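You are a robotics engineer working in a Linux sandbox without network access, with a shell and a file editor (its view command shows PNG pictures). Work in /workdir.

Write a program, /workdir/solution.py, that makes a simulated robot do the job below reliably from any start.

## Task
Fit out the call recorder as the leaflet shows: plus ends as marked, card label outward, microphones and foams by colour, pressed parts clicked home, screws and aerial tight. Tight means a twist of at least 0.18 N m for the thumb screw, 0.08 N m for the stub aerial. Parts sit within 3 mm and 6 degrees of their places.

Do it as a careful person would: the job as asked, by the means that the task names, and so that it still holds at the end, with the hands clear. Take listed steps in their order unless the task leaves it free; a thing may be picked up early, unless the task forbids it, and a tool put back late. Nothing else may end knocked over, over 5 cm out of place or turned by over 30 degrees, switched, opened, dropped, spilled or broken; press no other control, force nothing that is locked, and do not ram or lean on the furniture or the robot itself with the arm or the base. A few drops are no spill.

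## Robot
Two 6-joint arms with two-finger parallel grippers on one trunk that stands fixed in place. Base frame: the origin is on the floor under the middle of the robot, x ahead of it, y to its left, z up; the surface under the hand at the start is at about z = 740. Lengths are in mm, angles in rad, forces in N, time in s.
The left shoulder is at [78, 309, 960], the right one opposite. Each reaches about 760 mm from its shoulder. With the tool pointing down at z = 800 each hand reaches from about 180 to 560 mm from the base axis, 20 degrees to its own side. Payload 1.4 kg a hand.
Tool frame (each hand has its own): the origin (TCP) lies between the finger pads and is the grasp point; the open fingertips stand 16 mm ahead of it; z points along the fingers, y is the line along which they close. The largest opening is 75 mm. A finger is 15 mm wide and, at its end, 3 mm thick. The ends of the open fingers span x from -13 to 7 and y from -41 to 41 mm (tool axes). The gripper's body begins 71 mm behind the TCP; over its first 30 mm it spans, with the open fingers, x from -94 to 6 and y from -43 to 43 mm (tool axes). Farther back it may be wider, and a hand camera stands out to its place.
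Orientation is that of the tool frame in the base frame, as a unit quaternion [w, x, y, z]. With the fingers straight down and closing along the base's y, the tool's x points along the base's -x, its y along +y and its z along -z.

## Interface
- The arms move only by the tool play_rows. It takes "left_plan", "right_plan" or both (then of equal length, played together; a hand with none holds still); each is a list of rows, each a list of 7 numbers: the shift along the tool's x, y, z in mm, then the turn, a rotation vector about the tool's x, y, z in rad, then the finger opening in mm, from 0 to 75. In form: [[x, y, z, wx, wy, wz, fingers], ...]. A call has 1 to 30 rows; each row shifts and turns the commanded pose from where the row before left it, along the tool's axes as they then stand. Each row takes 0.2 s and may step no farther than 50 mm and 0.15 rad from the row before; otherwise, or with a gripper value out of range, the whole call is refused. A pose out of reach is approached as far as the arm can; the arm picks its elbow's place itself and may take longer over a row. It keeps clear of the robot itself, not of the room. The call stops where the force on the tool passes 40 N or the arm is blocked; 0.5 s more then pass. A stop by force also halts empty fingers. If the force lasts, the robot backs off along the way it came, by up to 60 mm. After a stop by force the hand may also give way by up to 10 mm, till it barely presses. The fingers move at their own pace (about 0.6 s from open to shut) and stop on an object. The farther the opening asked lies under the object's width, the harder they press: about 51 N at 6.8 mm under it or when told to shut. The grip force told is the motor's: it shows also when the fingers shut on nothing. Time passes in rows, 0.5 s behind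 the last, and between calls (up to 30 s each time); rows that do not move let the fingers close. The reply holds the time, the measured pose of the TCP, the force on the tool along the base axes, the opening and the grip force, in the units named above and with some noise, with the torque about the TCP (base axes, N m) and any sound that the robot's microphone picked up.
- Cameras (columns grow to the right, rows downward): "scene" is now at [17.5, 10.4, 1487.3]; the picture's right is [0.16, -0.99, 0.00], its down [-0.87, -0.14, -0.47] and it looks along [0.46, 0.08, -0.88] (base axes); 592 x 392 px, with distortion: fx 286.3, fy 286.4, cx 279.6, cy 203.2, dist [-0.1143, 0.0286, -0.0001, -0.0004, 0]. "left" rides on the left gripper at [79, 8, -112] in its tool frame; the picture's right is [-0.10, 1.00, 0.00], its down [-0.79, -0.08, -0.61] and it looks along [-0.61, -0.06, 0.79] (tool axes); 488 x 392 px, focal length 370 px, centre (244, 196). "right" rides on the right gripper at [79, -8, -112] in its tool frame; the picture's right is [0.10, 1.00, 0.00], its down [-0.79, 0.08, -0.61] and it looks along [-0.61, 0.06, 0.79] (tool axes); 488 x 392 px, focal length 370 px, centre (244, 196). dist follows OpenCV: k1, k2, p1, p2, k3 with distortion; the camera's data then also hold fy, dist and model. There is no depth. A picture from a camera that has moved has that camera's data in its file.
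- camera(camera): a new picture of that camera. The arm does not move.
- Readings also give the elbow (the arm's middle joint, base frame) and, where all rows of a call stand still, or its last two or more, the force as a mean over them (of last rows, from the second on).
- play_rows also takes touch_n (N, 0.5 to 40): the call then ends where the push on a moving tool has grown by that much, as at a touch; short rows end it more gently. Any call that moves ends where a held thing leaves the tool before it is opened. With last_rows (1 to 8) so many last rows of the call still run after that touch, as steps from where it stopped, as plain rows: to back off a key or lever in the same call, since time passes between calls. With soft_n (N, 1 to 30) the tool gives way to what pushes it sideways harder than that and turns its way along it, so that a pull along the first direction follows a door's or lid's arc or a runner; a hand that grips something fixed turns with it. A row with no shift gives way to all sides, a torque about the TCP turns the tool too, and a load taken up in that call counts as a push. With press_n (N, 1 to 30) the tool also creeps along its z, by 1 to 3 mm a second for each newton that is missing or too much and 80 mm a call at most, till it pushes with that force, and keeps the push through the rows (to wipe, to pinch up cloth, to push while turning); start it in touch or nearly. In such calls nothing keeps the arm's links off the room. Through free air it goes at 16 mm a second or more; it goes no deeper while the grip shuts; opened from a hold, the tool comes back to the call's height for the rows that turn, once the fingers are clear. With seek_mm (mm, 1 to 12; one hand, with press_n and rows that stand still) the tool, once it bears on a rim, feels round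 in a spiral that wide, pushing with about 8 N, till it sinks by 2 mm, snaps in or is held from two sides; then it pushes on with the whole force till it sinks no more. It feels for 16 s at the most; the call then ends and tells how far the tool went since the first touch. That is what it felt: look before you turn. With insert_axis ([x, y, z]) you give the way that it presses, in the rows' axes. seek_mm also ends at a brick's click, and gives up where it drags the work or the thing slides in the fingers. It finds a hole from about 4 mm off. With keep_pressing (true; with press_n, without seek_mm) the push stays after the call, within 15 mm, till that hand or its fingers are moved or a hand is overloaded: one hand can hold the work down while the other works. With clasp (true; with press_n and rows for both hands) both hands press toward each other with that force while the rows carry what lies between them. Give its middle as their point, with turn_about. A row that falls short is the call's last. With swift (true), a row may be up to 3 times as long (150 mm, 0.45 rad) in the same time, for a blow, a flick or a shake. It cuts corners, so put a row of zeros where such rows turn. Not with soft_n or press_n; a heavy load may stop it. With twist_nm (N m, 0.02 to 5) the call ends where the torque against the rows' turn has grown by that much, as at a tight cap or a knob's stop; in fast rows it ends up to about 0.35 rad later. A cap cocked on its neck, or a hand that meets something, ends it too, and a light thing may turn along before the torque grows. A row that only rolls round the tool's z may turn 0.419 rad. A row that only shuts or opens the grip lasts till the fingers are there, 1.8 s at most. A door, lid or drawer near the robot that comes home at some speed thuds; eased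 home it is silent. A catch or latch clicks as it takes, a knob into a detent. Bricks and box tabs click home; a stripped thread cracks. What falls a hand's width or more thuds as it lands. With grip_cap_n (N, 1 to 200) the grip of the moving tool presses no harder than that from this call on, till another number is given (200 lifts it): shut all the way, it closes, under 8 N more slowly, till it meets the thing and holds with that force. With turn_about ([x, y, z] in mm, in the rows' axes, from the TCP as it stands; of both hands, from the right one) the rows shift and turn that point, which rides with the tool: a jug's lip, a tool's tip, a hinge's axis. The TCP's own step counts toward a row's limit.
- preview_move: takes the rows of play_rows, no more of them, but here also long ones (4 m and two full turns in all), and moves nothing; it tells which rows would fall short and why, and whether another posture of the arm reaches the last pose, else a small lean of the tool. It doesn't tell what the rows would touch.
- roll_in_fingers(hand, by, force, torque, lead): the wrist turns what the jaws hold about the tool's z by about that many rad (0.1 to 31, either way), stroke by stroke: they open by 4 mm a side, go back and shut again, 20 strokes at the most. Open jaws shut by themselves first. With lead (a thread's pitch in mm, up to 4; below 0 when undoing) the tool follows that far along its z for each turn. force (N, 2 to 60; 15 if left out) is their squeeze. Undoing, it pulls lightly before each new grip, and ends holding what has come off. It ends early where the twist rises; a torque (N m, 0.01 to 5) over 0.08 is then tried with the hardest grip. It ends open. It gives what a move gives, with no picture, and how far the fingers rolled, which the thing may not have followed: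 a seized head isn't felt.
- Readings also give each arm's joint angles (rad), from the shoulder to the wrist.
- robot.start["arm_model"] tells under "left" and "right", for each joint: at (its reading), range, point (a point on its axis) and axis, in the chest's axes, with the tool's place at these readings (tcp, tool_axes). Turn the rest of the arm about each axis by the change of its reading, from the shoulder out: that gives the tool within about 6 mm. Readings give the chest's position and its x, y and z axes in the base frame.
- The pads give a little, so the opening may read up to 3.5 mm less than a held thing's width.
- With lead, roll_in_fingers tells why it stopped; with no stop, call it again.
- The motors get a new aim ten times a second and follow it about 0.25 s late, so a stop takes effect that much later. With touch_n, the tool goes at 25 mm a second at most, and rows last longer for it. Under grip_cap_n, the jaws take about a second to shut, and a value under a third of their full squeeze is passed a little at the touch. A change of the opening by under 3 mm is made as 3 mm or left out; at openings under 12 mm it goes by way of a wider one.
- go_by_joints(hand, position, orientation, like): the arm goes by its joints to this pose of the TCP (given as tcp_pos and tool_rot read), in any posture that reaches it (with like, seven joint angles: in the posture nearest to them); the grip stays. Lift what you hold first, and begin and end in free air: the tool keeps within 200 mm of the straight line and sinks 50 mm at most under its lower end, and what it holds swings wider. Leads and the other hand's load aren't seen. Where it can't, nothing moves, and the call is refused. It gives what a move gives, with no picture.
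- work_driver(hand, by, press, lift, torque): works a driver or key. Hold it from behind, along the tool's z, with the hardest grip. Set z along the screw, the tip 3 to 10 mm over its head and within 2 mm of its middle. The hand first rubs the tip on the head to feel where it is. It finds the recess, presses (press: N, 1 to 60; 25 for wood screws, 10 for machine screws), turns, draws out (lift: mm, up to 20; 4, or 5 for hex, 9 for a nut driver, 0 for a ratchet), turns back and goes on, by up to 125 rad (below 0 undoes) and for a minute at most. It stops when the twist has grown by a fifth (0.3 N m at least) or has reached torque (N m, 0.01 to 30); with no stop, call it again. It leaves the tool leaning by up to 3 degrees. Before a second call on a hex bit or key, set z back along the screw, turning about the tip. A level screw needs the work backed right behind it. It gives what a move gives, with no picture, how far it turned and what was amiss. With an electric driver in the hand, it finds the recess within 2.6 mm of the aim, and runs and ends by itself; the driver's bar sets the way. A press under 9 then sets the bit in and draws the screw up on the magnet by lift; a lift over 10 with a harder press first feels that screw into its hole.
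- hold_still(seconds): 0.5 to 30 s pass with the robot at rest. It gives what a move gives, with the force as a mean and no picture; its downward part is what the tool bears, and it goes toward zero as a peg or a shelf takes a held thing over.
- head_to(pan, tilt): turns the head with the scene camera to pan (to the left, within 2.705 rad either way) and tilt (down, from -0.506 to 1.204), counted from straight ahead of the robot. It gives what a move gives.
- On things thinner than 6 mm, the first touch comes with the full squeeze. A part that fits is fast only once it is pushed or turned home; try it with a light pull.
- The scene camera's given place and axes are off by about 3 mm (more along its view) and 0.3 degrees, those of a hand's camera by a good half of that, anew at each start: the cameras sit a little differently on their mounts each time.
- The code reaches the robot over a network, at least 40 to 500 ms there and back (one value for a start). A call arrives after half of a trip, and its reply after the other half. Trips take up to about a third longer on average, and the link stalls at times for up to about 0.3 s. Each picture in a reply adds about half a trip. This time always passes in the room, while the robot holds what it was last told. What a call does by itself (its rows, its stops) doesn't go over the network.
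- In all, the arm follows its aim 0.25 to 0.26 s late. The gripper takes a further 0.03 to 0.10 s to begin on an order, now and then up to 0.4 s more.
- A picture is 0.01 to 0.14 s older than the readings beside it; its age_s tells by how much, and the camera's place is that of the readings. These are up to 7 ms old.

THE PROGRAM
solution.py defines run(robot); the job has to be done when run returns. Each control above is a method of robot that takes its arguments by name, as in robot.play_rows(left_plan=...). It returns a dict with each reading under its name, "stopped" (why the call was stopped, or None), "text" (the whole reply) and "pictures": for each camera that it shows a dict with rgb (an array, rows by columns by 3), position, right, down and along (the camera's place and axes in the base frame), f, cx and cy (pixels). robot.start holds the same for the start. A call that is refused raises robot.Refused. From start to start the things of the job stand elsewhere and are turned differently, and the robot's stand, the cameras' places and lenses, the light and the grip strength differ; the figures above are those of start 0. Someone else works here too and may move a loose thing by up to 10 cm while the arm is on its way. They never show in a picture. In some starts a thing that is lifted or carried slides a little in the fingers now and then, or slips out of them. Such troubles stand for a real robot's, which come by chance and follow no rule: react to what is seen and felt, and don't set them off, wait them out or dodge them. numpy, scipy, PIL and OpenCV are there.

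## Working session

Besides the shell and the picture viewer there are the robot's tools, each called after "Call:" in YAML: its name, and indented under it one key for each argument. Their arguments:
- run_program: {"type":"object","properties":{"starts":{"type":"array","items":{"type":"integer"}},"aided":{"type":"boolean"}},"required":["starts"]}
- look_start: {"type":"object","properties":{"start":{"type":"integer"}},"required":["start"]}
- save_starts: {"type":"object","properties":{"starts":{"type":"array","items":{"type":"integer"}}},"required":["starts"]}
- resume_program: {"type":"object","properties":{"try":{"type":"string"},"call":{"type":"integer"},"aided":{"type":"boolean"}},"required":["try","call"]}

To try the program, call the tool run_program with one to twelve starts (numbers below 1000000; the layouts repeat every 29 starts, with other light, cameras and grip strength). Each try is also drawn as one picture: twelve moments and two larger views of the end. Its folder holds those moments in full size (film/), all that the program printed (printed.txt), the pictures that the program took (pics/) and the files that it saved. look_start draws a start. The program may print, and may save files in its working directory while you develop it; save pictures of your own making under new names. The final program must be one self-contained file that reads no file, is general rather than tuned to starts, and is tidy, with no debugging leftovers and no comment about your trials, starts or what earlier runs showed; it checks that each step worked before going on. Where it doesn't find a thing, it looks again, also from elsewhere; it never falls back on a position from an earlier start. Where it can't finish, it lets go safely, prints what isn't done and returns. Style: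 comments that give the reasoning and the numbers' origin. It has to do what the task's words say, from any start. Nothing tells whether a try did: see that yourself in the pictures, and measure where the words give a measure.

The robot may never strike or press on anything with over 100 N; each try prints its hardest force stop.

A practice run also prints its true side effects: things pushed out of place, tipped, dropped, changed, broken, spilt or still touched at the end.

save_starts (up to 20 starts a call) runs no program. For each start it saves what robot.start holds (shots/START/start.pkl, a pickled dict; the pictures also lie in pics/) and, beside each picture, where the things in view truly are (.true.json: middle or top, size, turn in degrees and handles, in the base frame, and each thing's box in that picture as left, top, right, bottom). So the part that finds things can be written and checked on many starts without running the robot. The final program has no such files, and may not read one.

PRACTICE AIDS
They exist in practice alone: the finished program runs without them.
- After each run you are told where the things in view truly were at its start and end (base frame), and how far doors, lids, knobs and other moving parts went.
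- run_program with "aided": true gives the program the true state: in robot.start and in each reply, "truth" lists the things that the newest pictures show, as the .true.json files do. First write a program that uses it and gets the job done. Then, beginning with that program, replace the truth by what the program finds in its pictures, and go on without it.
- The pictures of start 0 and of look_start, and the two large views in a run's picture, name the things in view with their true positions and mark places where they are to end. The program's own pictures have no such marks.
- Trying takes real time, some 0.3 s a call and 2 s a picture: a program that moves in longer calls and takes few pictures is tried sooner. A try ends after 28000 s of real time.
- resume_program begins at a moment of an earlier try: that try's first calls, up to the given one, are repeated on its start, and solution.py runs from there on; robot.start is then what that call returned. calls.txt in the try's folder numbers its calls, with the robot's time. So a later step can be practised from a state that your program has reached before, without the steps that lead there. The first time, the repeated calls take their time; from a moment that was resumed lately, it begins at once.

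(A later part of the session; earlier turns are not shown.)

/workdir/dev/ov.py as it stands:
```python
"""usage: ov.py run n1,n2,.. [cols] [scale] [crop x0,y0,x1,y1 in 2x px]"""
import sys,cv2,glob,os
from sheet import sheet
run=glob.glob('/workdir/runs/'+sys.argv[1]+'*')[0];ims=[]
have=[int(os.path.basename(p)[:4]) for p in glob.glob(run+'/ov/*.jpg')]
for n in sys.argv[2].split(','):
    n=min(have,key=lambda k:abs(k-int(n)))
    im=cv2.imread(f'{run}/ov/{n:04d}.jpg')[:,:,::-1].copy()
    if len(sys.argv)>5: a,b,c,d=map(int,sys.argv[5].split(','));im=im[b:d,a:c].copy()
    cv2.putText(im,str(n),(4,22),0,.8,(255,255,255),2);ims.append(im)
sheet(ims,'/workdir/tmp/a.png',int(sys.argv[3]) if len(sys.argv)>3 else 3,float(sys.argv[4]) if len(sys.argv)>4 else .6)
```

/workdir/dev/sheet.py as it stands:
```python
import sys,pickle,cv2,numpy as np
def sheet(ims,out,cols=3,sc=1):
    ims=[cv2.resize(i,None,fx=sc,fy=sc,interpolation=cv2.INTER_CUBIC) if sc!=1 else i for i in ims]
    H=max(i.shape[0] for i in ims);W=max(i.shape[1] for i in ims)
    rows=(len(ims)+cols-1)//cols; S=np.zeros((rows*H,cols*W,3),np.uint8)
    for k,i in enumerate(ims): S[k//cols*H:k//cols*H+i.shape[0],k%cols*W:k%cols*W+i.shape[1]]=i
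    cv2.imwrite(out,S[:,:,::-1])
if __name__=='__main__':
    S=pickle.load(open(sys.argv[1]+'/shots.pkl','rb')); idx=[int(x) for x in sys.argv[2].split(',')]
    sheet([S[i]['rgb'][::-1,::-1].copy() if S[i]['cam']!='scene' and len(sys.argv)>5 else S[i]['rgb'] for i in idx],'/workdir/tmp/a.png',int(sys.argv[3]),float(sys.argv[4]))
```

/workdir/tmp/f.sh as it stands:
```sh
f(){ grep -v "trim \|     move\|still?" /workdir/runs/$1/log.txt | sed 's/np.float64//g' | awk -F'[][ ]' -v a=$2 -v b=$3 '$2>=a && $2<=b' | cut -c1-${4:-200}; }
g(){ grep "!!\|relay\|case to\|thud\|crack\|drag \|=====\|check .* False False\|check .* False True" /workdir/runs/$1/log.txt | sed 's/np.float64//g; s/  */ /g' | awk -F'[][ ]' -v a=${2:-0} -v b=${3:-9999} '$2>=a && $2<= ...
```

```bash
cd /workdir && cat dev/p3_vision.py
```

```text
from p2_models import *

# ------------------------------------------------------------------ vision
# Things are found by drawing their models into a picture and moving them till
# the drawn edges lie on the picture's edges.
# Brightness and two colour differences; colour weighs more as shading spares it.
OPPONENT = np.float32([[0.33, 0.34, 0.33], [0.9, -0.9, 0], [0.4, 0.4, -0.8]])


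class View:
    """A picture as a pinhole camera at `pose` (x right, y down, z along) sees it."""

    def __init__(self, rgb, f, centre, pose):
        self.rgb, self.f, self.centre, self.pose = rgb, f, np.array(centre, float), pose
        self.size = np.array(rgb.shape[1::-1])
        self.raw, self.tones = rgb, rgb @ OPPONENT.T
        self.robot = []     # (mesh, pose in the camera's frame) of robot parts in view
        self.blind = np.zeros(rgb.shape[:2], np.uint8)      # pixels that tell nothing
        self.table = self.blind == 0                        # pixels with the table behind them

    def develop(self, gain):
        self.rgb = self.raw * gain
        self.tones = self.rgb @ OPPONENT.T

    def pixels(self, local):
        return self.f * local[..., :2] / np.maximum(local[..., 2:], 1.0) + self.centre

    def project(self, points):
        return self.pixels(apply(inv(self.pose), points))

    def rays(self, uv):
        uv = (np.asarray(uv, float) - self.centre) / self.f
        return np.concatenate([uv, np.ones_like(uv[..., :1])], -1) @ self.pose[:3, :3].T

    def at_height(self, uv, z):
        d = self.rays(uv)
        return self.pose[:3, 3] + d * (z - self.pose[2, 3]) / np.minimum(d[..., 2:], -1e-3)

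    def window(self, mesh, pose, margin):
        """Corners of the part of the picture that holds this mesh."""
        uv = self.project(apply(pose, mesh.points))
        low = np.clip(uv.min(0) - margin, 0, self.size - 2).astype(int)
        return low, np.clip(uv.max(0) + margin + 1, low + 2, self.size).astype(int)


def ahead(corners, depth):
    """The part of a polygon that lies at least this far ahead of the camera."""
    kept = []
    for a, b in zip(corners, np.roll(corners, -1, 0)):
        if a[2] >= depth:
            kept.append(a)
        if (a[2] >= depth) != (b[2] >= depth):
            kept.append(a + (b - a) * (depth - a[2]) / (b[2] - a[2]))
    return np.array(kept)


class Drawing:
    """What a view would show of items = [(mesh, pose), ...] and the robot.
    owner is the item's index, -1 for the table and -2 for the robot."""

    def __init__(self, view, items, window=None):
        self.low, high = window or (np.zeros(2, int), view.size)
        shape = tuple((high - self.low)[::-1])
        self.f = view.f
        self.centre = view.centre - self.low
        self.near = np.zeros(shape, np.float32)     # 1 / depth
        self.owner = np.full(shape, -1, np.int16)
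        self.rgb = np.empty(shape + (3,), np.float32)
        self.rgb[:] = PAINTS[MAT]
        self.paint = np.full(shape, MAT, np.uint8)
        self.up = view.pose[2, :3]
        back = inv(view.pose)
        for k, (mesh, pose) in enumerate(items):
            self.add(mesh, back @ pose, k)
        for mesh, local in view.robot:
            self.add(mesh, local, -2)

    def add(self, mesh, local, owner):
        P = apply(local, mesh.points)
        N = mesh.normal @ local[:3, :3].T
        first = mesh.start[:-1]
        away = (N * P[first]).sum(1)
        uv = self.f * P[:, :2] / np.maximum(P[:, 2:], 5.0) + self.centre
        size = self.near.shape[::-1]
        low = np.clip(np.floor(np.minimum.reduceat(uv, first)), 0, size).astype(int)
        high = np.clip(np.ceil(np.maximum.reduceat(uv, first)) + 1, 0, size).astype(int)
        nearest, farthest = np.minimum.reduceat(P[:, 2], first), np.maximum.reduceat(P[:, 2], first)
        cut = (nearest < 5) & (owner >= 0)      # large things may reach behind the camera
        low[cut], high[cut] = 0, size
        shown = (away < -1e-3) & (high > low).all(1) & (np.where(cut, farthest, nearest) > 5)
        colour = PAINTS[mesh.colour] * (0.64 + 0.36 * N @ self.up)[:, None]    # the light comes from above
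        for k in np.flatnonzero(shown):
            (u0, v0), (u1, v1) = low[k], high[k]
            corners = uv[mesh.start[k]:mesh.start[k + 1]]
            if cut[k]:
                corners = ahead(P[mesh.start[k]:mesh.start[k + 1]], 5)
                corners = self.f * corners[:, :2] / corners[:, 2:] + self.centre
            mask = np.zeros((v1 - v0, u1 - u0), np.uint8)
            cv2.fillConvexPoly(mask, np.rint((corners - low[k]) * 16).astype(np.int32), 1, shift=4)
            a, b, c = N[k] / away[k]
            near = ((np.arange(u0, u1) - self.centre[0]) * (a / self.f)
                    + ((np.arange(v0, v1) - self.centre[1]) * (b / self.f) + c)[:, None])
            near = np.minimum(near, 1 / max(nearest[k], 5))
            area = np.s_[v0:v1, u0:u1]
            wins = (mask > 0) & (near > self.near[area])
            self.near[area][wins] = near[wins]
            self.owner[area][wins] = owner
            self.rgb[area][wins] = colour[k]
            self.paint[area][wins] = mesh.colour[k]

    def read(self, layer, uv):
        return pixel(layer, uv - self.low)


def pixel(image, uv):
    uv = np.clip(np.rint(uv).astype(int), 0, np.array(image.shape[1::-1]) - 1)
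    return image[uv[..., 1], uv[..., 0]]


def sample(image, uv):
    uv = uv.astype(np.float32)
    return cv2.remap(image, uv[..., 0], uv[..., 1], cv2.INTER_LINEAR, borderMode=cv2.BORDER_REPLICATE)


def likeness(seen, wanted, level, shiny):
    """0..1: how well colour steps `seen` match the steps `wanted` where the picture has the
    brightness `level`. Steel mirrors the room, so at its `shiny` edges any step will do."""
    size, due = np.linalg.norm(seen, axis=-1), np.linalg.norm(wanted, axis=-1)
    cos = np.where(shiny, 0.9, (seen * wanted).sum(-1) / (size * due + 1e-6))
    strong = size ** 2 / (size ** 2 + (0.16 * due + 0.03 * level + 2) ** 2)
    return strong * np.maximum(cos, 0) ** 2


class Outline:
    """Points on the edges of items[index] that a view should show, each with
    the colour step that is to be expected across it."""

    def __init__(self, view, items, index, margin=12, most=450):
        self.view = view
        mesh, pose = items[index]
        local = inv(view.pose) @ pose
        P = apply(local, mesh.points)
        front = (mesh.normal @ local[:3, :3].T * P[mesh.start[:-1]]).sum(1) < 0
        a, b = front[mesh.sides].T
        shown = ((a != b) | (mesh.sharp & a)) & (P[mesh.edge, 2].min(1) > 10)
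        ends, uv = mesh.edge[shown], view.pixels(P)
        span = uv[ends[:, 1]] - uv[ends[:, 0]]
        length = np.clip(np.linalg.norm(span, axis=1), mesh.stub, 600) + 1e-6
        total = np.r_[0, np.cumsum(length)]
        along = np.arange(0.7, total[-1], np.clip(total[-1] / 1500, 1.5, 3))
        k = np.searchsorted(total, along) - 1
        share = ((along - total[k]) / length[k])[:, None]
        self.normal = unit(span[k]) @ [[0, 1], [-1, 0]]
        self.shiny = (mesh.colour[mesh.sides[shown][k]] == STEEL).all(1)
        self.points = (1 - share) * mesh.points[ends[k, 0]] + share * mesh.points[ends[k, 1]]
        seen = apply(local, self.points)
        self.uv = view.pixels(seen)

        drawing = Drawing(view, items, view.window(mesh, pose, margin + 4))
        across = self.uv[:, None] + self.normal[:, None] * np.array([-1.6, 1.6])[:, None]
        tones = drawing.read(drawing.rgb, across) @ OPPONENT.T
        # Shade can undo a small step in brightness, so there the colour counts the more.
        self.stress = np.ones((len(tones), 3), np.float32)
        self.stress[:, 0] = np.clip(np.abs(tones[:, 1, 0] - tones[:, 0, 0]) / (0.42 * tones[..., 0].mean(1)), 0.45, 1) ** 2
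        self.step = (tones[:, 1] - tones[:, 0]) * self.stress
        self.stress[self.shiny], self.step[self.shiny] = 1, (40, 0, 0)
        owner = drawing.read(drawing.owner, across)
        hidden = cv2.dilate((drawing.owner == -2).astype(np.uint8), np.ones((5, 5), np.uint8))
        keep = np.flatnonzero(
            (drawing.read(drawing.near, across).min(1) * (seen[:, 2] - 2.5) < 1) & (owner == index).any(1)
            & (np.linalg.norm(self.step, axis=1) > 12) & (drawing.read(hidden, self.uv) == 0)
            & ((self.uv > 3) & (self.uv < view.size - 4)).all(1) & (pixel(view.blind, self.uv) == 0))
        if len(keep) > most:
            keep = keep[np.linspace(0, len(keep) - 1, most).astype(int)]
        for name in ("shiny", "normal", "points", "uv", "step", "stress"):
            setattr(self, name, getattr(self, name)[keep])
        self.count = len(keep)

    def slide(self, reach, best=3):
        """The likeliest shifts in the picture, within `reach` px, of the outline as a whole."""
        pick = np.s_[::max(1, self.count // 160)]
        stride = 1.0 if reach <= 10 else 2.0
        line = np.arange(-reach, reach + 0.1, stride)
        shifts = np.stack(np.meshgrid(line, line), -1).reshape(-1, 2)
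        soft = cv2.GaussianBlur(self.view.tones, (0, 0), 0.6 * stride)
        at = self.uv[pick] + shifts[:, None]
        a, b = (sample(soft, at + s * stride * self.normal[pick]) for s in (-1.1, 1.1))
        score = likeness((b - a) * self.stress[pick], self.step[pick], (a + b)[..., 0] / 2 * self.stress[pick, 0], self.shiny[pick])
        score = score.mean(1).reshape(len(line), -1)
        peaks = np.flatnonzero(score >= cv2.dilate(score, np.ones((5, 5), np.uint8)))
        peaks = peaks[np.argsort(-score.ravel()[peaks])[:best]]
        return [(float(score.ravel()[k]), shifts[k]) for k in peaks]

    def search(self, reach):
        """Finds up to four edges across each point, to a fraction of a pixel."""
        s = np.arange(-reach - 1.5, reach + 1.6, 0.5)
        at = self.uv[:, None] + self.normal[:, None] * s[:, None]
        side = self.normal[:, None, ::-1] * (0.8, -0.8)
        line = sum(sample(self.view.tones, at + k * side) for k in (-1, 0, 1)) / 3 * self.stress[:, None]
        steps, s = line[:, 4:] - line[:, :-4], s[2:-2]
        shiny = self.shiny[:, None]
        rise = np.where(shiny, np.linalg.norm(steps, axis=-1), (steps * unit(self.step)[:, None]).sum(-1))
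        left, mid, right = rise[:, :-2], rise[:, 1:-1], rise[:, 2:]
        quality = likeness(steps, self.step[:, None], line[:, 2:-2, 0], shiny)[:, 1:-1] * ((mid >= left) & (mid > right))
        exact = s[1:-1] + 0.25 * (right - left) / np.maximum(2 * mid - left - right, 1e-6)
        top = np.argsort(-quality, axis=1)[:, :4]
        self.quality = np.take_along_axis(quality, top, 1)
        self.found = np.clip(np.take_along_axis(exact, top, 1), -reach - 1, reach + 1)

    def offsets(self, local):
        return ((self.view.pixels(apply(local, self.points)) - self.uv) * self.normal).sum(1)

    def match(self, offsets, blur):
        """Each point's miss in px and its weight, taking edges within about `blur` px."""
        miss = offsets[:, None] - self.found
        w = self.quality * np.exp(-0.5 * (miss / blur) ** 2)
        total = w.sum(1) + 1e-9
        return (w * miss).sum(1) / total, total / (total + 0.25)

    def support(self, offsets):
        """The share of the outline that lies on a fitting edge."""
        miss = offsets[:, None] - self.found
        return float((self.quality * np.exp(-0.5 * (miss / 1.1) ** 2)).max(1).mean())


STEPS = np.diag(np.repeat([1e-3, 1e-5], 3))       # for derivatives by differences


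def settle(outline, place, x, prior, blurs):
    """Least squares on edges. place(x) is the outline's pose in the camera's
    frame; x is drawn toward zero with the information matrix `prior`.
    Returns x, the outline's support and the information that it adds."""
    for k, blur in enumerate(blurs):
        now = outline.offsets(place(x))
        if k % 3 == 0:
            J = np.array([(outline.offsets(place(x + d)) - now) / d.sum() for d in STEPS]).T
        miss, weight = outline.match(now, blur)
        # Neighbouring points err together, so each counts for less than its own 0.3 px.
        weight = weight / (1.0 + blur ** 2)
        H = J.T @ (J * weight[:, None])
        x = x - np.linalg.solve(H + prior, J.T @ (weight * miss) + prior @ x)
    return x, outline.support(outline.offsets(place(x))), H


WIDE = (3.5, 3, 2.5, 2, 1.6, 1.3, 1, 1, 0.8)
NARROW = (1.5, 1.2, 1, 0.8, 0.7, 0.7)


def fit(view, moving, others, centre, cov):
    """Moves the first of the items `moving` about `centre` onto the picture's edges, given
    the covariance of that motion; the rest ride on it. Returns as settle()
    does, and the number of the outline's points; or None."""
    pose, back = moving[0][1], inv(view.pose)
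    prior = np.linalg.inv(cov)

    def place(x):
        return back @ about(centre, x) @ pose

    def outline(x, margin=12):
        return Outline(view, [(mesh, about(centre, x) @ T) for mesh, T in moving] + others, 0, margin)

    first = outline(np.zeros(6))
    if first.count < 12:
        return None
    # First the outline is slid about as a whole, also turned a little round the line of sight.
    middle = apply(pose, first.points).mean(0)
    J = np.array([(view.project(apply(about(centre, d), middle)) - view.project(middle)) / 1e-4
                  for d in np.eye(6) * 1e-4]).T
    reach = int(np.clip(3 * np.sqrt(np.linalg.eigvalsh(J @ cov @ J.T)[-1]), 4, 48))
    gain = cov @ J.T @ np.linalg.inv(J @ cov @ J.T + np.eye(2) * 0.25)
    ray = np.r_[0, 0, 0, unit(middle - view.pose[:3, 3])]
    roll = cov @ ray / np.sqrt(ray @ cov @ ray)
    roll -= gain @ J @ roll
    starts = []
    for k in (0, -1.3, 1.3) if abs(roll @ ray) * norm(first.uv.std(0)) > 2.5 else (0,):
        shape = outline(k * roll) if k else first
        if shape.count >= 12:
            starts += [(score * np.exp(-0.01 * (x @ prior @ x)), x) for score, d in shape.slide(reach, 2)
                       for x in [k * roll + gain @ d]]
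    starts.sort(key=lambda s: -s[0])
    best = None
    for score, x in starts[:3]:
        if score < 0.75 * starts[0][0]:
            break
        for blurs, span in ((WIDE, 7), (WIDE[3:], 4), (NARROW, 3))[int(reach <= 8):]:
            shape = outline(x, span)
            if shape.count < 12:
                break
            shape.search(span)
            x, support, H = settle(shape, place, x, prior, blurs)
        else:
            if best is None or support > best[1]:
                best = x, support, H, shape.count
    return best


def misfit(rgb, paint, blur=0.06):
    """How badly a paint explains each pixel. Shade dims a paint; gloss, and
    blur by about the share `blur`, mix the colour of table or wood into it."""
    own, mat = PAINTS[paint], PAINTS[MAT]
    share, spread, mixed = {MAT: (0.95, 0.13, 0), WOOD: (0.9, 0.17, 0), WHITE: (0.85, 0.15, 0.03)}.get(paint, (0.78, 0.2, blur))
    ways = np.array([own * spread, mat * (mixed + 0.02), (PAINTS[WOOD] - mat) * mixed * 1.5])
    cov = ways.T @ ways + np.eye(3) * 3.5 ** 2
    d = (rgb - (share * own + mixed * mat)) @ np.linalg.cholesky(np.linalg.inv(cov)).astype(np.float32)
    return np.log1p(np.minimum(np.einsum("...i,...i", d, d), 50) / 3) + np.float32(np.log(np.linalg.det(cov) / 2e5) / 6)


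class Clues:
    """For each pixel, how much better a paint explains it than the things
    that are known already. This finds things anywhere, to a few mm."""

    def __init__(self, view, items, play):
        self.view, self.play = view, np.ones((2 * play + 1,) * 2, np.uint8)
        smooth = cv2.GaussianBlur(view.rgb, (0, 0), 0.5)
        blur = 0.04 + 0.035 * (view.pose[2, 3] - TABLE) / view.f        # it grows with the size of a pixel
        self.costs = np.array([misfit(smooth, paint, blur) for paint in range(len(PAINTS))])
        self.rest = self.costs[MAT].copy()
        self.near = np.zeros_like(self.rest)
        self.open = (view.blind == 0) & view.table
        self.explain(items)

    def explain(self, items, window=None):
        """Takes known things into account; they may be drawn `play` px off."""
        drawing = Drawing(self.view, items, window)
        (u, v), (h, w) = drawing.low, drawing.near.shape
        area = np.s_[v:v + h, u:u + w]
        for paint in np.unique(drawing.paint):
            there = cv2.dilate((drawing.paint == paint).astype(np.uint8), self.play) > 0
            np.minimum(self.rest[area], self.costs[paint][area], out=self.rest[area], where=there)
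        self.near[area] = np.maximum(self.near[area], drawing.near)
        # The leaflet shows pictures of the very things that are looked for.
        covered = (drawing.owner == -2) | np.isin(drawing.owner, [k for k, (m, _) in enumerate(items) if m is LEAFLET.mesh])
        self.open[area] &= cv2.dilate(covered.astype(np.uint8), np.ones((7, 7), np.uint8)) == 0

    def copy(self):
        twin = copy.copy(self)
        twin.rest, twin.near, twin.open = self.rest.copy(), self.near.copy(), self.open.copy()
        return twin

    def maps(self, kind):
        paints, index = np.unique(kind.dots[2], return_inverse=True)
        return (self.rest - self.costs[paints]) * self.open, index

    def weigh(self, kind, maps, attitude, centres, stride=1):
        """The clues under a thing in this attitude at each of `centres`: their sum
        over its whole area, as a mean, and the share of that area that is in sight."""
        (layers, index), view = maps, self.view
        back = inv(view.pose)
        R = (back @ attitude)[:3, :3]
        centres = apply(back, centres).astype(np.float32)
        area = np.maximum(-unit(centres) @ (kind.dots[1][::stride] @ R.T).T, 0).astype(np.float32)
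        used = area.any(0)
        area, P = area[:, used], centres[:, None] + ((kind.dots[0][::stride][used] - kind.middle) @ R.T).astype(np.float32)
        u, v = (np.rint(P[..., i] / np.maximum(P[..., 2], 1) * view.f + view.centre[i]).astype(np.int32) for i in (0, 1))
        at = np.clip(v, 0, view.size[1] - 1) * view.size[0] + np.clip(u, 0, view.size[0] - 1)
        shown = area * ((u >= 0) & (u < view.size[0]) & (v >= 0) & (v < view.size[1])
                        & self.open.take(at) & (self.near.take(at) * (P[..., 2] - 9) < 1))
        whole = area.sum(1) + 1e-6
        total = (shown * layers.take(at + index[::stride][used] * self.rest.size)).sum(1)
        return total * stride, total / whole, shown.sum(1) / whole
```

```bash
cd /workdir && cat dev/p6_plan.py
```

```text
from p5_world import *

# ---------------------------------------------------------------- planning
# The trunk's platform and the head's mast, as the head's camera shows them.
TRUNK = [slab((-200, 170), (-420, 420), (0, 895)), drum(70, (895, 1500))]
HOVER = 45.0        # a hand comes and goes straight down and up over this height
FINGERTIP = np.array([1.0, 0, 16])


class Grip:
    """The tool's pose on a thing, the thing's width there, and what speaks against it."""

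    def __init__(self, pose, width, cost=0.0, fits=True):
        self.pose, self.width, self.cost = pose, width, cost
        self.fits = fits        # whether the thing can be fitted in this grip, or only moved
        # A thing that points at the hand's camera hides its own tip.
        self.cost += 6 * max(abs(unit(MOUNT["left"][:3, 3] * (1, 0, 1)) @ inv(pose)[:3, 2]) - 0.85, 0)


def grips(point, width, slants, depths=(7,), cost=0.0, across=(0,), fits=True):
    """Grips that close along y (turned by `across` about z) on a point, which then lies
    `depth` ahead of the TCP. The tool comes down -z, slanted about the closing line."""
    return [Grip(shift(point) @ turn(a * Z) @ turn(-np.radians(s) * Y) @ DOWN @ shift(1, 0, -d), width,
                 cost + 0.06 * (d - depths[0]), fits) for a in across for s in slants for d in depths]


def both(*degrees):
    return sorted({s * d for d in degrees for s in (-1, 1)})


STEEP, ANY = both(0, 15, 30, 40), both(0, 15, 30, 45, 55, 65, 75, 90, 110, 130)
FLIPS = (0, np.pi)
GRIPS = {
    CELL: grips((0, 0, 24), 25.4, both(90, 75, 105, 60, 120, 50, 130), (9, 12))
    + grips((0, 0, 38), 25.4, both(0, 25, 40), fits=False) + grips((0, 0, 10), 25.4, both(180, 155, 140), fits=False)
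    + [Grip(shift(0, 0, 24) @ turn(s * HALF * X) @ DOWN @ shift(1, 0, -9), 49, 1.0, False) for s in (-1, 1)],
    CARD: grips((0, 0, 25), 2, STEEP, (10,), across=FLIPS),
    DRIER: grips((0, 0, 22), 18.7, STEEP, (9,)) + grips((0, 0, 18), 18.7, both(45, 50), (11,))
    + grips((0, 0, 15), 18.7, both(65, 90, 115, 135), (11,), fits=False),
    SCREW: grips((0, 0, 39), 25.5, ANY, (8, 12)),
    AERIAL: grips((0, 0, 12), 20.8, ANY, (9, 12)),
    LID: grips((0, 0, 33), 14, both(0, 15), (10,), across=FLIPS)
    + [g for x in (-26, 0, 26) for g in grips((x, 0, 34), 14, both(30, 40, 47, 53), (10,), abs(x) / 30, FLIPS, False)]
    + grips((0, 0, 33), 70, STEEP, (10,), 1.5, (HALF, -HALF), False),
    CASE: [g for x in (-35, 35) for g in grips((x, 58.5, 28), 45, STEEP, (8,), across=FLIPS)]
    + [g for x in (-60, -20, 20, 60) for g in grips((x, -79.6, 20), 2.8, STEEP, (8,), 1.5, FLIPS)]
    + [g for x in (-113.6, 113.6) for y in (-55, 12) for g in grips((x, y, 20), 2.8, STEEP, (8,), 2.0, (HALF, -HALF))]}
for colour in SOCKETS:
    GRIPS[MICROPHONES[colour]] = grips((0, 0, 22), 20.2, ANY, (9, 12)) + grips((0, 0, 48), 15.6, ANY, (9, 12), 0.3)
    GRIPS[FOAMS[colour]] = grips((0, 0, 27), 31.8, ANY, (6,))


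class Stance:
    """One way for an arm to be at a thing in a grip."""

    def __init__(self, arm, grip, tool, swivel, cost):
        self.arm, self.grip, self.tool, self.swivel, self.cost = arm, grip, tool, swivel, cost
        self.opening = 75
        # It comes and goes upward, as far as the fingers' plane allows.
        self.up = unit(Z - tool[:3, 1] * tool[2, 1])

    def raised(self, height):
        return shift(self.up * height) @ self.tool


def solids_of(kind, pose):
    return [(pose @ local, half, is_round) for local, half, is_round in kind.solids]


def level(pose):
    """A round thing's pose, spun so that its y axis is level."""
    return pose if abs(pose[2, 2]) > 0.95 else frame(Z, pose[:3, 2], pose[:3, 3])


class Planner:
    """Chooses grips and ways that the arms can manage without touching anything."""

    def __init__(self, world):
        self.world = world
        self.failed = []        # (body, tool's pose); a new try prefers another way

    def obstacles(self, but=(), arm=None, extra=()):
        """All that stands still; with `arm`, the other arm too."""
        solids = [solid for b in self.world.known(but) if not any(b.rides(a) for a in self.world.arms)
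                  for solid in solids_of(b.kind, b.pose)]
        other = arm and self.world.other(arm)
        return Obstacles([*solids, *TRUNK, *extra], other and other.balls(other.q, self.riders(other)))

    def riders(self, arm):
        """The balls of a hand and of what it holds."""
        return np.vstack([hand_balls(max(arm.width, arm.grip))]
                         + [moved(b.local, b.kind.balls) for b in self.world.things if b.parent is arm])

    def stances(self, arm, body, pose, grip, obstacles, placing=False, swivels=(0,), strict=True):
        """The ways to hold a body at `pose` in this grip, best first. A lying thing swivels
        into line as the fingers close on it. Plans are made with `strict` margins, so
        that they can still be carried out when things turn out to lie a little differently."""
        kind, out = body.kind, []
        margin, least, skew = (0.09, 1.2, 0.5) if strict else (0.04, -1.0, 0.65)
        count = kind.turns or 24
        pose = pose if kind.turns else level(pose)
        own = Obstacles(solids_of(kind, pose))
        pivot = apply(pose @ grip.pose, (-1, 0, 9))
        for swivel in swivels:
            there = about(pivot, np.r_[0, 0, 0, 0, 0, swivel]) @ pose
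            if swivel and obstacles.clearance(moved(there, kind.balls) + (0, 0, 6, 0), table=False) < least - 0.7:
                continue
            for k in range(count):
                tool = there @ turn(2 * np.pi * k / count * Z) @ grip.pose
                if tool[2, 2] > -0.35 or abs(tool[2, 1]) > skew:
                    continue
                stance = Stance(arm, grip, tool, swivel, grip.cost + 3 * abs(swivel) + 3 * abs(tool[2, 1]))
                low, high = arm.solve(tool, margin), arm.solve(stance.raised(HOVER), margin)
                if low is None or high is None or (strict and own.clearance(moved(tool, PALM), table=False) < 4):
                    continue
                costs = []
                for spare in 30 * abs(swivel) + np.array([20, 13, 7]):
                    opening = min(grip.width + spare, 75)
                    room = self.room(arm, stance, low, opening, obstacles)
                    if room > least:
                        costs.append((4 / max(room, 1) + max(1 - room, 0) + 8 / (opening - grip.width), opening))
                    if room > 5:
                        break
                if costs:
                    cost, stance.opening = min(costs)
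                    stance.cost += cost + 0.12 / min(slack(low), slack(high), 0.5) + (2.5 if placing else 1) * (1 + tool[2, 2])
                    stance.cost += sum(max(3 - 6 * norm(gap(T, tool) * (0.005, 0.005, 0.005, 1, 1, 1)), 0)
                                       for b, T in self.failed if b is body)
                    out.append(stance)
        return sorted(out, key=lambda s: s.cost)

    def room(self, arm, stance, q, opening, obstacles):
        """The least gap round a hand on its way to a stance, 8 mm at most. The
        body and the links, whose shapes are rougher, need 4 mm more."""
        hand = hand_balls(opening)
        hand[-len(PALM):, 3] += 4
        room = min(obstacles.clearance(moved(stance.tool, hand), far=8), 8)
        if room > -1:
            balls = [moved(stance.raised(h), hand) for h in (8, 20, HOVER)] + [arm.balls(q, hand[:0])]
            room = min(room, obstacles.clearance(np.vstack(balls), far=8))
        return room

    def takes(self, body, pose=None, arms=None):
        """For each arm and grip, the best stance to take a body from where it lies."""
        pose = body.pose if pose is None else pose
        obstacles, best = self.obstacles([body]), {}
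        lying = not body.kind.turns and abs(pose[2, 2]) < 0.5
        for swivels in ((0,), (-0.25, 0.25), (-0.5, 0.5))[:3 if lying else 1]:
            for arm in arms or self.world.arms:
                for grip in GRIPS[body.kind]:
                    if (arm, grip) not in best:
                        for stance in self.stances(arm, body, pose, grip, obstacles, swivels=swivels)[:1]:
                            best[arm, grip] = stance
        return best

    def ways_out(self, body, obstacles):
        """Clear shifts on the table that bring a body nearer or give it more room, best first."""
        balls = moved(body.pose, body.kind.balls)

        def room(way):
            return obstacles.clearance(balls + np.r_[way, 0], far=20, table=False)

        def plight(way):
            far = min(norm((body.centre + way - arm.foot[:3, 3])[:2]) for arm in self.world.arms)
            return max(far - 610, 0) - (0.2 if body.kind.big else 2) * room(way) + 0.05 * norm(way)

        least, ways = min(room(np.zeros(3)) - 0.5, 6), []
        for heading in circle(1, 0):
            for way in heading * np.arange(8, 90, 8)[:, None]:
                if room(way) < least or self.world.inside(body.centre + way) < 60:
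                    break
                ways.append(way)
        ways.sort(key=plight)
        return [w for k, w in enumerate(ways) if all(unit(w) @ unit(v) < 0.99 for v in ways[:k])][:5]

    def rake(self, body):
        """A stance of the shut fingertips behind a body or, where they can't get
        there, on top of it; and the way to draw them. None if there is none."""
        obstacles, own, hand = self.obstacles([body]), Obstacles(solids_of(body.kind, body.pose)), hand_balls(0)
        heights = np.arange(apply(body.pose, body.kind.mesh.points)[:, 2].max() + 8, TABLE + 3, -2.0)
        behind, options = np.arange(-body.kind.size, min(body.kind.size, 40) + 40, 5.0), []
        for rank, way in enumerate(self.ways_out(body, obstacles)):
            tips = (body.centre * (1, 1, 0) - behind[:, None] * unit(way))[:, None] + heights[:, None] * Z
            for arm, tilt, spin in itertools.product(self.world.arms, (0, 0.4, 0.7, 0.9, 1.05, 1.2), both(0, HALF, 1.9)):
                radial = turn(np.arctan2(*(body.centre - arm.foot[:3, 3])[1::-1]) * Z)
                R = radial @ turn(-tilt * Y) @ turn(spin * Z) @ DOWN @ shift(-FINGERTIP)
                if arm.solve(shift(tips[0, -1]) @ R) is None:
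                    continue
                # How far down the hand gets at each point, and how deep it then hooks behind something.
                balls = np.pad(tips, ((0, 0), (0, 0), (0, 1)))[:, :, None] + moved(R, hand)
                free = (own.distances(balls.reshape(-1, 4), far=2).reshape(balls.shape[:3]) > 0).all(-1)
                lowest = np.maximum(np.cumprod(free, 1).sum(1) - 1, 0)
                on = own.distances((balls[np.arange(len(behind)), lowest] - (0, 0, 3, 0)).reshape(-1, 4), far=2, table=False)
                rest, on = heights[lowest], (on.reshape(len(behind), -1)[:, :len(FINGER) * 2] < 0).any(1)
                for k in range(3, len(behind)):
                    hook = rest[max(k - 8, 0):k].max() - rest[k]
                    if hook > 3 or (on[k - 3:k + 1].all() and rest[k - 3:k].min() >= rest[k]):
                        cost = 0.6 * rank - np.clip(hook, 0, 12) / 4 + 1.5 * tilt + 0.015 * behind[k] * (1 if hook > 3 else 0.3)
                        options.append((cost, arm, shift(tips[k, lowest[k]]) @ R, way + unit(way) * 12))
        for cost, arm, tool, way in sorted(options, key=lambda o: o[0]):
            stance = Stance(arm, None, tool, 0, cost)
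            stance.up = Z
            poses = [shift(way * t + Z * h) @ tool for t in (0, 0.3, 0.6, 1) for h in (0, 20, HOVER)]
            if all(q is not None and obstacles.clearance(arm.balls(q, hand), far=4, table=False) > 2
                   and obstacles.clearance(moved(T, PALM), far=8) > 6 for T in poses for q in [arm.solve(T, 0.08)]):
                return stance, way
        return None

    def route(self, arm, goal, room):
        """Joint angles to `goal` that keep `room` mm from everything; None if there is no way."""
        start, obstacles, hand = arm.q, self.obstacles(arm=arm), self.riders(arm)

        def gap_at(q):
            return obstacles.clearance(arm.balls(q, hand), far=room + 1)

        def lifted(q, height, draw):
            T = arm.frames(q)[-1]
            inward = unit((arm.foot[:3, 3] - T[:3, 3]) * (1, 1, 0))
            up = arm.solve(shift(Z * height + inward * draw) @ T, 0.03) if height else q
            return np.clip(q - (0, height / 450, 0, 0, 0, 0), LOW + 0.05, HIGH - 0.05) if up is None else up

        # Near its ends the way may be as tight as the ends are.
        ends = [(q, min(gap_at(q) - 1.5, room)) for q in (start, goal)]
        for a, b, draw in ((0, 0, 0), (50, 0, 0), (0, 50, 0), (50, 50, 0), (110, 110, 0), (110, 110, 70), (190, 190, 70)):
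            corners = [start, lifted(start, a, draw), lifted(goal, b, draw), goal]
            path = []
            for p, q in zip(corners, corners[1:]):
                n = int(np.ceil(np.abs((q - p) * (1.3, 1.3, 1.3, 1, 1, 0.5)).max() / 0.05))
                path += [p + (q - p) * (k + 1) / n for k in range(n)]
            if all(gap_at(q) >= min(least + 60 * norm(q - end) for end, least in ends + [(q, room)]) for q in path):
                return path[::-2][::-1] or [goal]
        return None
```

```bash
cd /workdir && . tmp/f.sh && g 029_start77 0 2000 170 | tail -42; echo; g 029_start86 0 2000 170 | tail -36
```

```text
[410 727] ===== lid lid right 2.8 [ 0. 0.26 -0.97] [477.0, 3.0, 760.0] yaw -90.0 tilt 0
[446 789] ===== thumb screw screw 2 right 2.6 [-0.01 0.01 -1. ] [513.0, -285.0, 770.0] yaw -100.0 tilt 0
[477 840] check screw 2 False False 0 True [1.35 5.06 0.02] [279.0, 57.0, 791.0] yaw 140.0 tilt 0 [302.0, -45.0, 764.0] yaw -89.0 tilt 0
[557 1056] !! Trying again: stopped in row 29 (left hand): the held thing left the tool; the commanded pose is now the measured one
[598 1138] ===== thumb screw screw 1 right 4.2 [-0.53 0.25 -0.81] [251.0, -296.0, 753.0] yaw 155.0 tilt 90
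[630 1196] check screw 1 False False 0 True [1.29 5.53 0.03] [283.0, -146.0, 791.0] yaw -91.0 tilt 0 [302.0, -44.0, 764.0] yaw -89.0 tilt 0
[729 1436] ===== aerial aerial right 3.1 [-0. 0. -1.] [566.0, -340.0, 804.0] yaw -100.0 tilt 0
[767 1494] check aerial False False 0 True [0.44 2.32 0. ] [362.0, -43.0, 818.0] yaw 138.0 tilt 0 [302.0, -44.0, 764.0] yaw -89.0 tilt 0
[850 1692] drag red microphone right -2.07 [ 9.32 -34.77 0. ] [ 0.38 0.08 -0.92] [0.09 0.99 0.13] [-5.65 21.09 -0.21] [657.0, -173.0, 750.0] yaw -23.0 tilt 94
[870 1729] drag red microphone right -2.07 [-14.14 14.14 0. ] [ 0.38 0.08 -0.92] [0.11 0.99 0.13] [ 15.44 -15.44 1.37] [664.0, -178.0, 750.0] yaw 23.0 tilt 94
[889 1766] drag red microphone right -2.07 [ 11.39 -42.5 0. ] [ 0.38 0.09 -0.92] [0.08 0.99 0.13] [-5.65 21.09 -0.49] [654.0, -164.0, 750.0] yaw 117.0 tilt 94
[918 1819] drag red microphone right -1.55 [-24.25 14. 0. ] [ 0.63 0.13 -0.76] [-0.21 0.98 -0. ] [ 23.24 -13.42 -0.39] [667.0, -170.0, 750.0] yaw 32.0 tilt 94
[937 1858] relay red microphone right 14.0 [320. 127.48 752.25] [ 0. 1. -0.07]
[966 1911] ===== red microphone red microphone left 5.5 [-0.01 -0.64 -0.77] [319.0, 158.0, 750.0] yaw 26.0 tilt 94
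[1005 1974] check red microphone False False 0 True [1.15 1.06 0.01] [361.0, 42.0, 802.0] yaw 175.0 tilt 0 [302.0, -44.0, 764.0] yaw -89.0 tilt 0
[1027 2007] ===== yellow microphone yellow microphone right 9.6 [ 0.27 0.4 -0.88] [622.0, -269.0, 750.0] yaw -32.0 tilt 94
[1070 2078] check yellow microphone False False 0 True [0.5 0.42 0.02] [363.0, -128.0, 802.0] yaw -91.0 tilt 0 [302.0, -44.0, 764.0] yaw -89.0 tilt 0
[1095 2120] ===== red foam red foam right 2.6 [ 0. 0.01 -1. ] [503.0, -171.0, 790.0] yaw -94.0 tilt 0
[1145 2187] check red foam False False 0 True [1.89 9.92 0.17] [365.0, 41.0, 844.0] yaw -52.0 tilt 13 [302.0, -44.0, 764.0] yaw -89.0 tilt 0
[1145 2187] ===== red foam red foam left 2.5 [ 0.09 -0.02 -1. ] [365.0, 41.0, 844.0] yaw -52.0 tilt 13
[1166 2226] !! Trying again: the red foam did not come along
[1171 2235] ===== red foam red foam left 5.1 [ 0. -0.57 -0.82] [361.0, 42.0, 830.0] yaw -55.0 tilt 0
[1175 2243] !! Trying again: the red foam is not where it was
[1185 2265] !! Trying again: the red foam is not where it was
[1191 2276] ===== red foam red foam left 2.5 [ 0. 0.02 -1. ] [361.0, 42.0, 830.0] yaw -51.0 tilt 0
[1198 2292] !! Trying again: the red foam is not where it was
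[1205 2311] ===== red foam red foam left 2.5 [-0. -0.22 -0.97] [361.0, 42.0, 830.0] yaw -51.0 tilt 0
[1212 2329] !! Trying again: the red foam is not where it was
[1218 2339] ===== red foam red foam left 2.5 [ 0.01 0.05 -1. ] [361.0, 42.0, 830.0] yaw -51.0 tilt 0
[1256 2403] check red foam False False 0 True [ 3.87 11.9 0.24] [364.0, 46.0, 845.0] yaw -43.0 tilt 17 [302.0, -43.0, 764.0] yaw -89.0 tilt 0
[1256 2403] ===== red foam red foam left 2.6 [-0.16 -0.18 -0.97] [364.0, 46.0, 845.0] yaw -43.0 tilt 17
[1276 2429] !! Trying again: the red foam did not come along
[1286 2460] ===== red foam red foam right 2.6 [-0. 0.01 -1. ] [360.0, 43.0, 830.0] yaw -52.0 tilt 0
[1292 2478] !! Trying again: the red foam is not where it was
[1300 2503] ===== red foam red foam left 2.5 [ 0.02 0.04 -1. ] [360.0, 43.0, 830.0] yaw -52.0 tilt 0
[1340 2562] check red foam False False 0 True [ 1.31 -1.35 0.01] [361.0, 42.0, 830.0] yaw -48.0 tilt 0 [303.0, -44.0, 764.0] yaw -89.0 tilt 0
[1352 2580] ===== yellow foam yellow foam right 2.4 [ 0. -0. -1.] [499.0, -231.0, 790.0] yaw -94.0 tilt 0
[1381 2631] !! Trying again: the yellow foam or the case is not where it was
[1389 2643] !! Trying again: the yellow foam or the case is not where it was
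[1415 2682] check yellow foam False False 0 True [ 3.73 12.16 0.34] [357.0, -128.0, 845.0] yaw 104.0 tilt 20 [303.0, -44.0, 764.0] yaw -89.0 tilt 0
[1415 2682] ===== yellow foam yellow foam right 2.3 [ 0.33 0.01 -0.94] [357.0, -128.0, 845.0] yaw 104.0 tilt 20
[1435 2711] !! Trying again: the yellow foam did not come along

[43 121] case to [310. 0.] -1.57 left 45 [-0. -0. -1.] []
[67 172] ===== cell cell 2 left 3.4 [ 0.31 -0.05 -0.95] [436.0, 353.0, 761.0] yaw -8.0 tilt 21
[102 230] ===== cell cell 1 left 3.9 [ 0.18 -0.17 -0.97] [350.0, 388.0, 753.0] yaw 151.0 tilt 0
[132 288] !! Trying again: the cell 1 did not go down into its place
[160 327] ===== cell cell 3 left 6.3 [ 0.35 0.03 -0.94] [638.0, 155.0, 753.0] yaw -144.0 tilt 0
[195 382] ===== cell cell 4 left 7.3 [ 0.24 -0.1 -0.97] [666.0, 333.0, 753.0] yaw -139.0 tilt 0
[232 438] ===== card card left 2.5 [ 0. -0. -1.] [471.0, 420.0, 765.0] yaw -89.0 tilt 0
[285 518] ===== drier drier left 3.3 [ 0.48 0.14 -0.87] [647.0, 420.0, 755.0] yaw 85.0 tilt 0
[326 586] drag lid left 1.15 [-100. 0. 0.] [ 0.78 0.09 -0.62] [-0.12 0.99 -0. ] [-45.47 0. 4.53] [802.0, 387.0, 760.0] yaw 104.0 tilt 0
[353 642] drag lid left 0.85 [-100. 0. 0.] [ 0.64 0.08 -0.76] [ 0.36 -0.91 0.21] [-45.47 0. 6.5 ] [801.0, 387.0, 760.0] yaw 104.0 tilt 0
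[374 693] drag lid left -1.21 [-59.4 59.4 0. ] [ 0.64 0.1 -0.76] [-0.16 0.99 -0. ] [ 35.02 -35.02 4.52] [704.0, 397.0, 760.0] yaw 120.0 tilt 0
[391 722] relay lid left 13.8 [520. 60. 734.] [0. 0. 1.]
[415 764] ===== lid lid left 2.8 [ 0.26 -0. -0.97] [528.0, 59.0, 760.0] yaw 0.0 tilt 0
[450 820] relay screw 2 right 8.8 [424.58 -15.42 742.11] [0.67 0.67 0.31]
[478 879] ===== thumb screw screw 2 left 5.4 [-0.32 -0.33 -0.89] [444.0, 5.0, 753.0] yaw 137.0 tilt 90
[515 946] check screw 2 False False 0 True [1.42 5.58 0. ] [289.0, 103.0, 791.0] yaw 76.0 tilt 0 [309.0, 1.0, 764.0] yaw -90.0 tilt 0
[600 1168] !! Trying again: stopped in row 28 (left hand): the held thing left the tool; the commanded pose is now the measured one
[641 1252] ===== thumb screw screw 1 right 4.2 [-0.57 0.08 -0.82] [279.0, -174.0, 753.0] yaw -10.0 tilt 90
[646 1267] !! Trying again: there is no room for the hand
[651 1274] relay screw 1 left 12.1 [456.19 16.19 752.76] [-0.71 -0.71 -0. ]
[685 1335] ===== thumb screw screw 1 right 6.9 [ 0.29 0.32 -0.9 ] [437.0, 5.0, 753.0] yaw 135.0 tilt 90
[720 1399] check screw 1 False False 0 True [0.92 5.52 0.02] [285.0, -101.0, 791.0] yaw -36.0 tilt 0 [309.0, 1.0, 764.0] yaw -91.0 tilt 0
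[807 1624] !! Trying again: stopped in row 30 (right hand): the held thing left the tool; the commanded pose is now the measured one
[845 1697] ===== aerial aerial right 3.1 [-0.01 -0. -1. ] [542.0, -250.0, 804.0] yaw -90.0 tilt 0
[894 1770] check aerial False False 0 True [0.13 3. 0. ] [369.0, -1.0, 818.0] yaw 151.0 tilt 0 [309.0, 0.0, 764.0] yaw -91.0 tilt 0
[979 2000] drag red microphone right 1.31 [24.25 14. 0. ] [ 0.36 0.14 -0.92] [ 0.35 -0.94 -0. ] [-1.59 -0.92 11.09] [588.0, -100.0, 750.0] yaw -27.0 tilt 94
[1001 2050] drag red microphone left 2.28 [24.25 14. 0. ] [ 0.51 -0.39 -0.76] [-0.61 -0.79 -0. ] [-5.92 -3.42 13.6 ] [591.0, -101.0, 750.0] yaw 9.0 tilt 94
[1020 2088] !! Trying again: the red microphone is out of reach
[1023 2097] !! Trying again: the red microphone is out of reach
[1026 2106] !! Trying again: the red microphone is out of reach
[1029 2115] !! Trying again: the red microphone is out of reach
[1032 2124] !! Trying again: the red microphone is out of reach
[1035 2133] !! Trying again: the red microphone is out of reach
[1038 2142] !! Trying again: the red microphone is out of reach
[1041 2150] !! Trying again: the red microphone is out of reach
[1044 2159] !! Trying again: the red microphone is out of reach
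```

```bash
cd /workdir && . tmp/f.sh && f 029_start77 1095 1215 190 | grep -v pinch | head -75; python dev/ov.py 029_start77 1129,1132,1138,1145,1166,1175 3 0.62 100,0,900,700
```

```text
[1095 2120] look right [('case', (0.49), (0.93)), ('yellow microphone', (0.46), (1.0))] ov/1095.jpg
[1095 2120] check yellow microphone True True 1 True [ 0.3  -0.33  0.01] [363.0, -128.0, 801.0] yaw -91.0 tilt 0 [302.0, -44.0, 764.0] yaw -89.0 tilt 0
[1095 2120] advance red foam
[1095 2120] ===== red foam red foam right 2.6 [ 0.    0.01 -1.  ] [503.0, -171.0, 790.0] yaw -94.0 tilt 0
[1099 2126] look right [('red foam', (0.74), (1.0))] ov/1099.jpg
[1102 2130] look right [('red foam', (0.78), (1.0))] ov/1102.jpg
[1106 2136] at grip 14 [ 0.55  1.05  0.21 -0.01  0.01  0.  ]
[1111 2142]    >> stopped in row 2 (right hand): the held thing left the tool; the commanded pose is now the measured one
[1121 2154] shut 30.0 0.8
[1122 2157] lifted [-1.12  0.29  1.81 -0.   -0.    0.  ]
[1126 2160] look right [('red foam', (0.62), (0.95))] ov/1126.jpg
[1126 2160] in hand [ 1.24  0.1  -1.08 -0.   -0.01 -0.  ] red foam:[ 2.9 -4.9 -0.7]
[1126 2160] advance red foam
[1129 2164] look right [('case', (0.63), (0.52)), ('red foam', (0.56), (0.95))] ov/1129.jpg
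[1133 2169] look right [('case', (0.59), (0.48)), ('red foam', (0.5), (0.95))] ov/1133.jpg
[1133 2169] in hand [ 1.22  0.04 -1.5  -0.01  0.   -0.01] case:[ 2.1 -3.9  0.3] red foam:[ 0.9 -3.4 -2.9]
[1138 2177] look right [('red foam', (0.47), (0.95))] ov/1138.jpg
[1138 2177] hop [0.47 0.34] -> [-0.57 -0.27 17.61] [2.1, 2.8, 0.6] [1.21 1.1 ]
[1139 2180] glided [ 1.83 -1.45 -1.55] [0.3, 0.5, 2.7]
[1145 2187] look right [('case', (0.57), (0.64)), ('red foam', (0.61), (1.0))] ov/1145.jpg
[1145 2187] check red foam False False 0 True [1.89 9.92 0.17] [365.0, 41.0, 844.0] yaw -52.0 tilt 13 [302.0, -44.0, 764.0] yaw -89.0 tilt 0
[1145 2187] advance red foam
[1145 2187] ===== red foam red foam left 2.5 [ 0.09 -0.02 -1.  ] [365.0, 41.0, 844.0] yaw -52.0 tilt 13
[1151 2206] look left [('red foam', (0.81), (1.0))] ov/1151.jpg
[1154 2209] look left [('red foam', (0.77), (1.0))] ov/1154.jpg
[1157 2214] at grip 14 [-0.83  0.1  -0.2   0.   -0.    0.01]
[1163 2222] shut 30.4 0.6
[1164 2224] lifted [ 2.37  1.39  2.86 -0.01  0.02  0.  ]
[1166 2226] look left [('red foam', (0.73), (0.96))] ov/1166.jpg
[1166 2226] in hand [ 12.63  -2.76 -53.3   -0.31   0.01   3.12] red foam:[ 2.8 -3.8  0.6]
[1166 2226] lost red foam
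[1166 2226] !! Trying again: the red foam did not come along
[1168 2229] advance red foam
[1171 2235] inspect left [363.81  38.23 790.  ] doubt: ['leaflet'] ov/1171.jpg
[1171 2235] ===== red foam red foam left 5.1 [ 0.   -0.57 -0.82] [361.0, 42.0, 830.0] yaw -55.0 tilt 0
[1175 2243] look left [('red foam', 0.0, (1.0))] ov/1175.jpg
[1175 2243] !! Trying again: the red foam is not where it was
[1178 2248] advance red foam
[1181 2253] inspect left [422.27  60.25 756.06] doubt: ['leaflet'] ov/1181.jpg
[1185 2265] look left [('red foam', 0.0, (0.9))] ov/1185.jpg
[1185 2265] !! Trying again: the red foam is not where it was
[1188 2270] advance red foam
[1191 2276] lost red foam
[1191 2276] inspect left [403.51  61.5  755.81] doubt: ['leaflet'] ov/1191.jpg
[1191 2276] ===== red foam red foam left 2.5 [ 0.    0.02 -1.  ] [361.0, 42.0, 830.0] yaw -51.0 tilt 0
[1198 2292] look left [('red foam', 0.0, (0.99))] ov/1198.jpg
[1198 2292] !! Trying again: the red foam is not where it was
[1201 2297] advance red foam
[1205 2311] inspect right [353.3   13.47 790.  ] doubt: ['leaflet'] ov/1205.jpg
[1205 2311] ===== red foam red foam left 2.5 [-0.   -0.22 -0.97] [361.0, 42.0, 830.0] yaw -51.0 tilt 0
[1212 2329] look left [('red foam', 0.0, (0.84))] ov/1212.jpg
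[1212 2329] !! Trying again: the red foam is not where it was
[1215 2335] advance red foam
```

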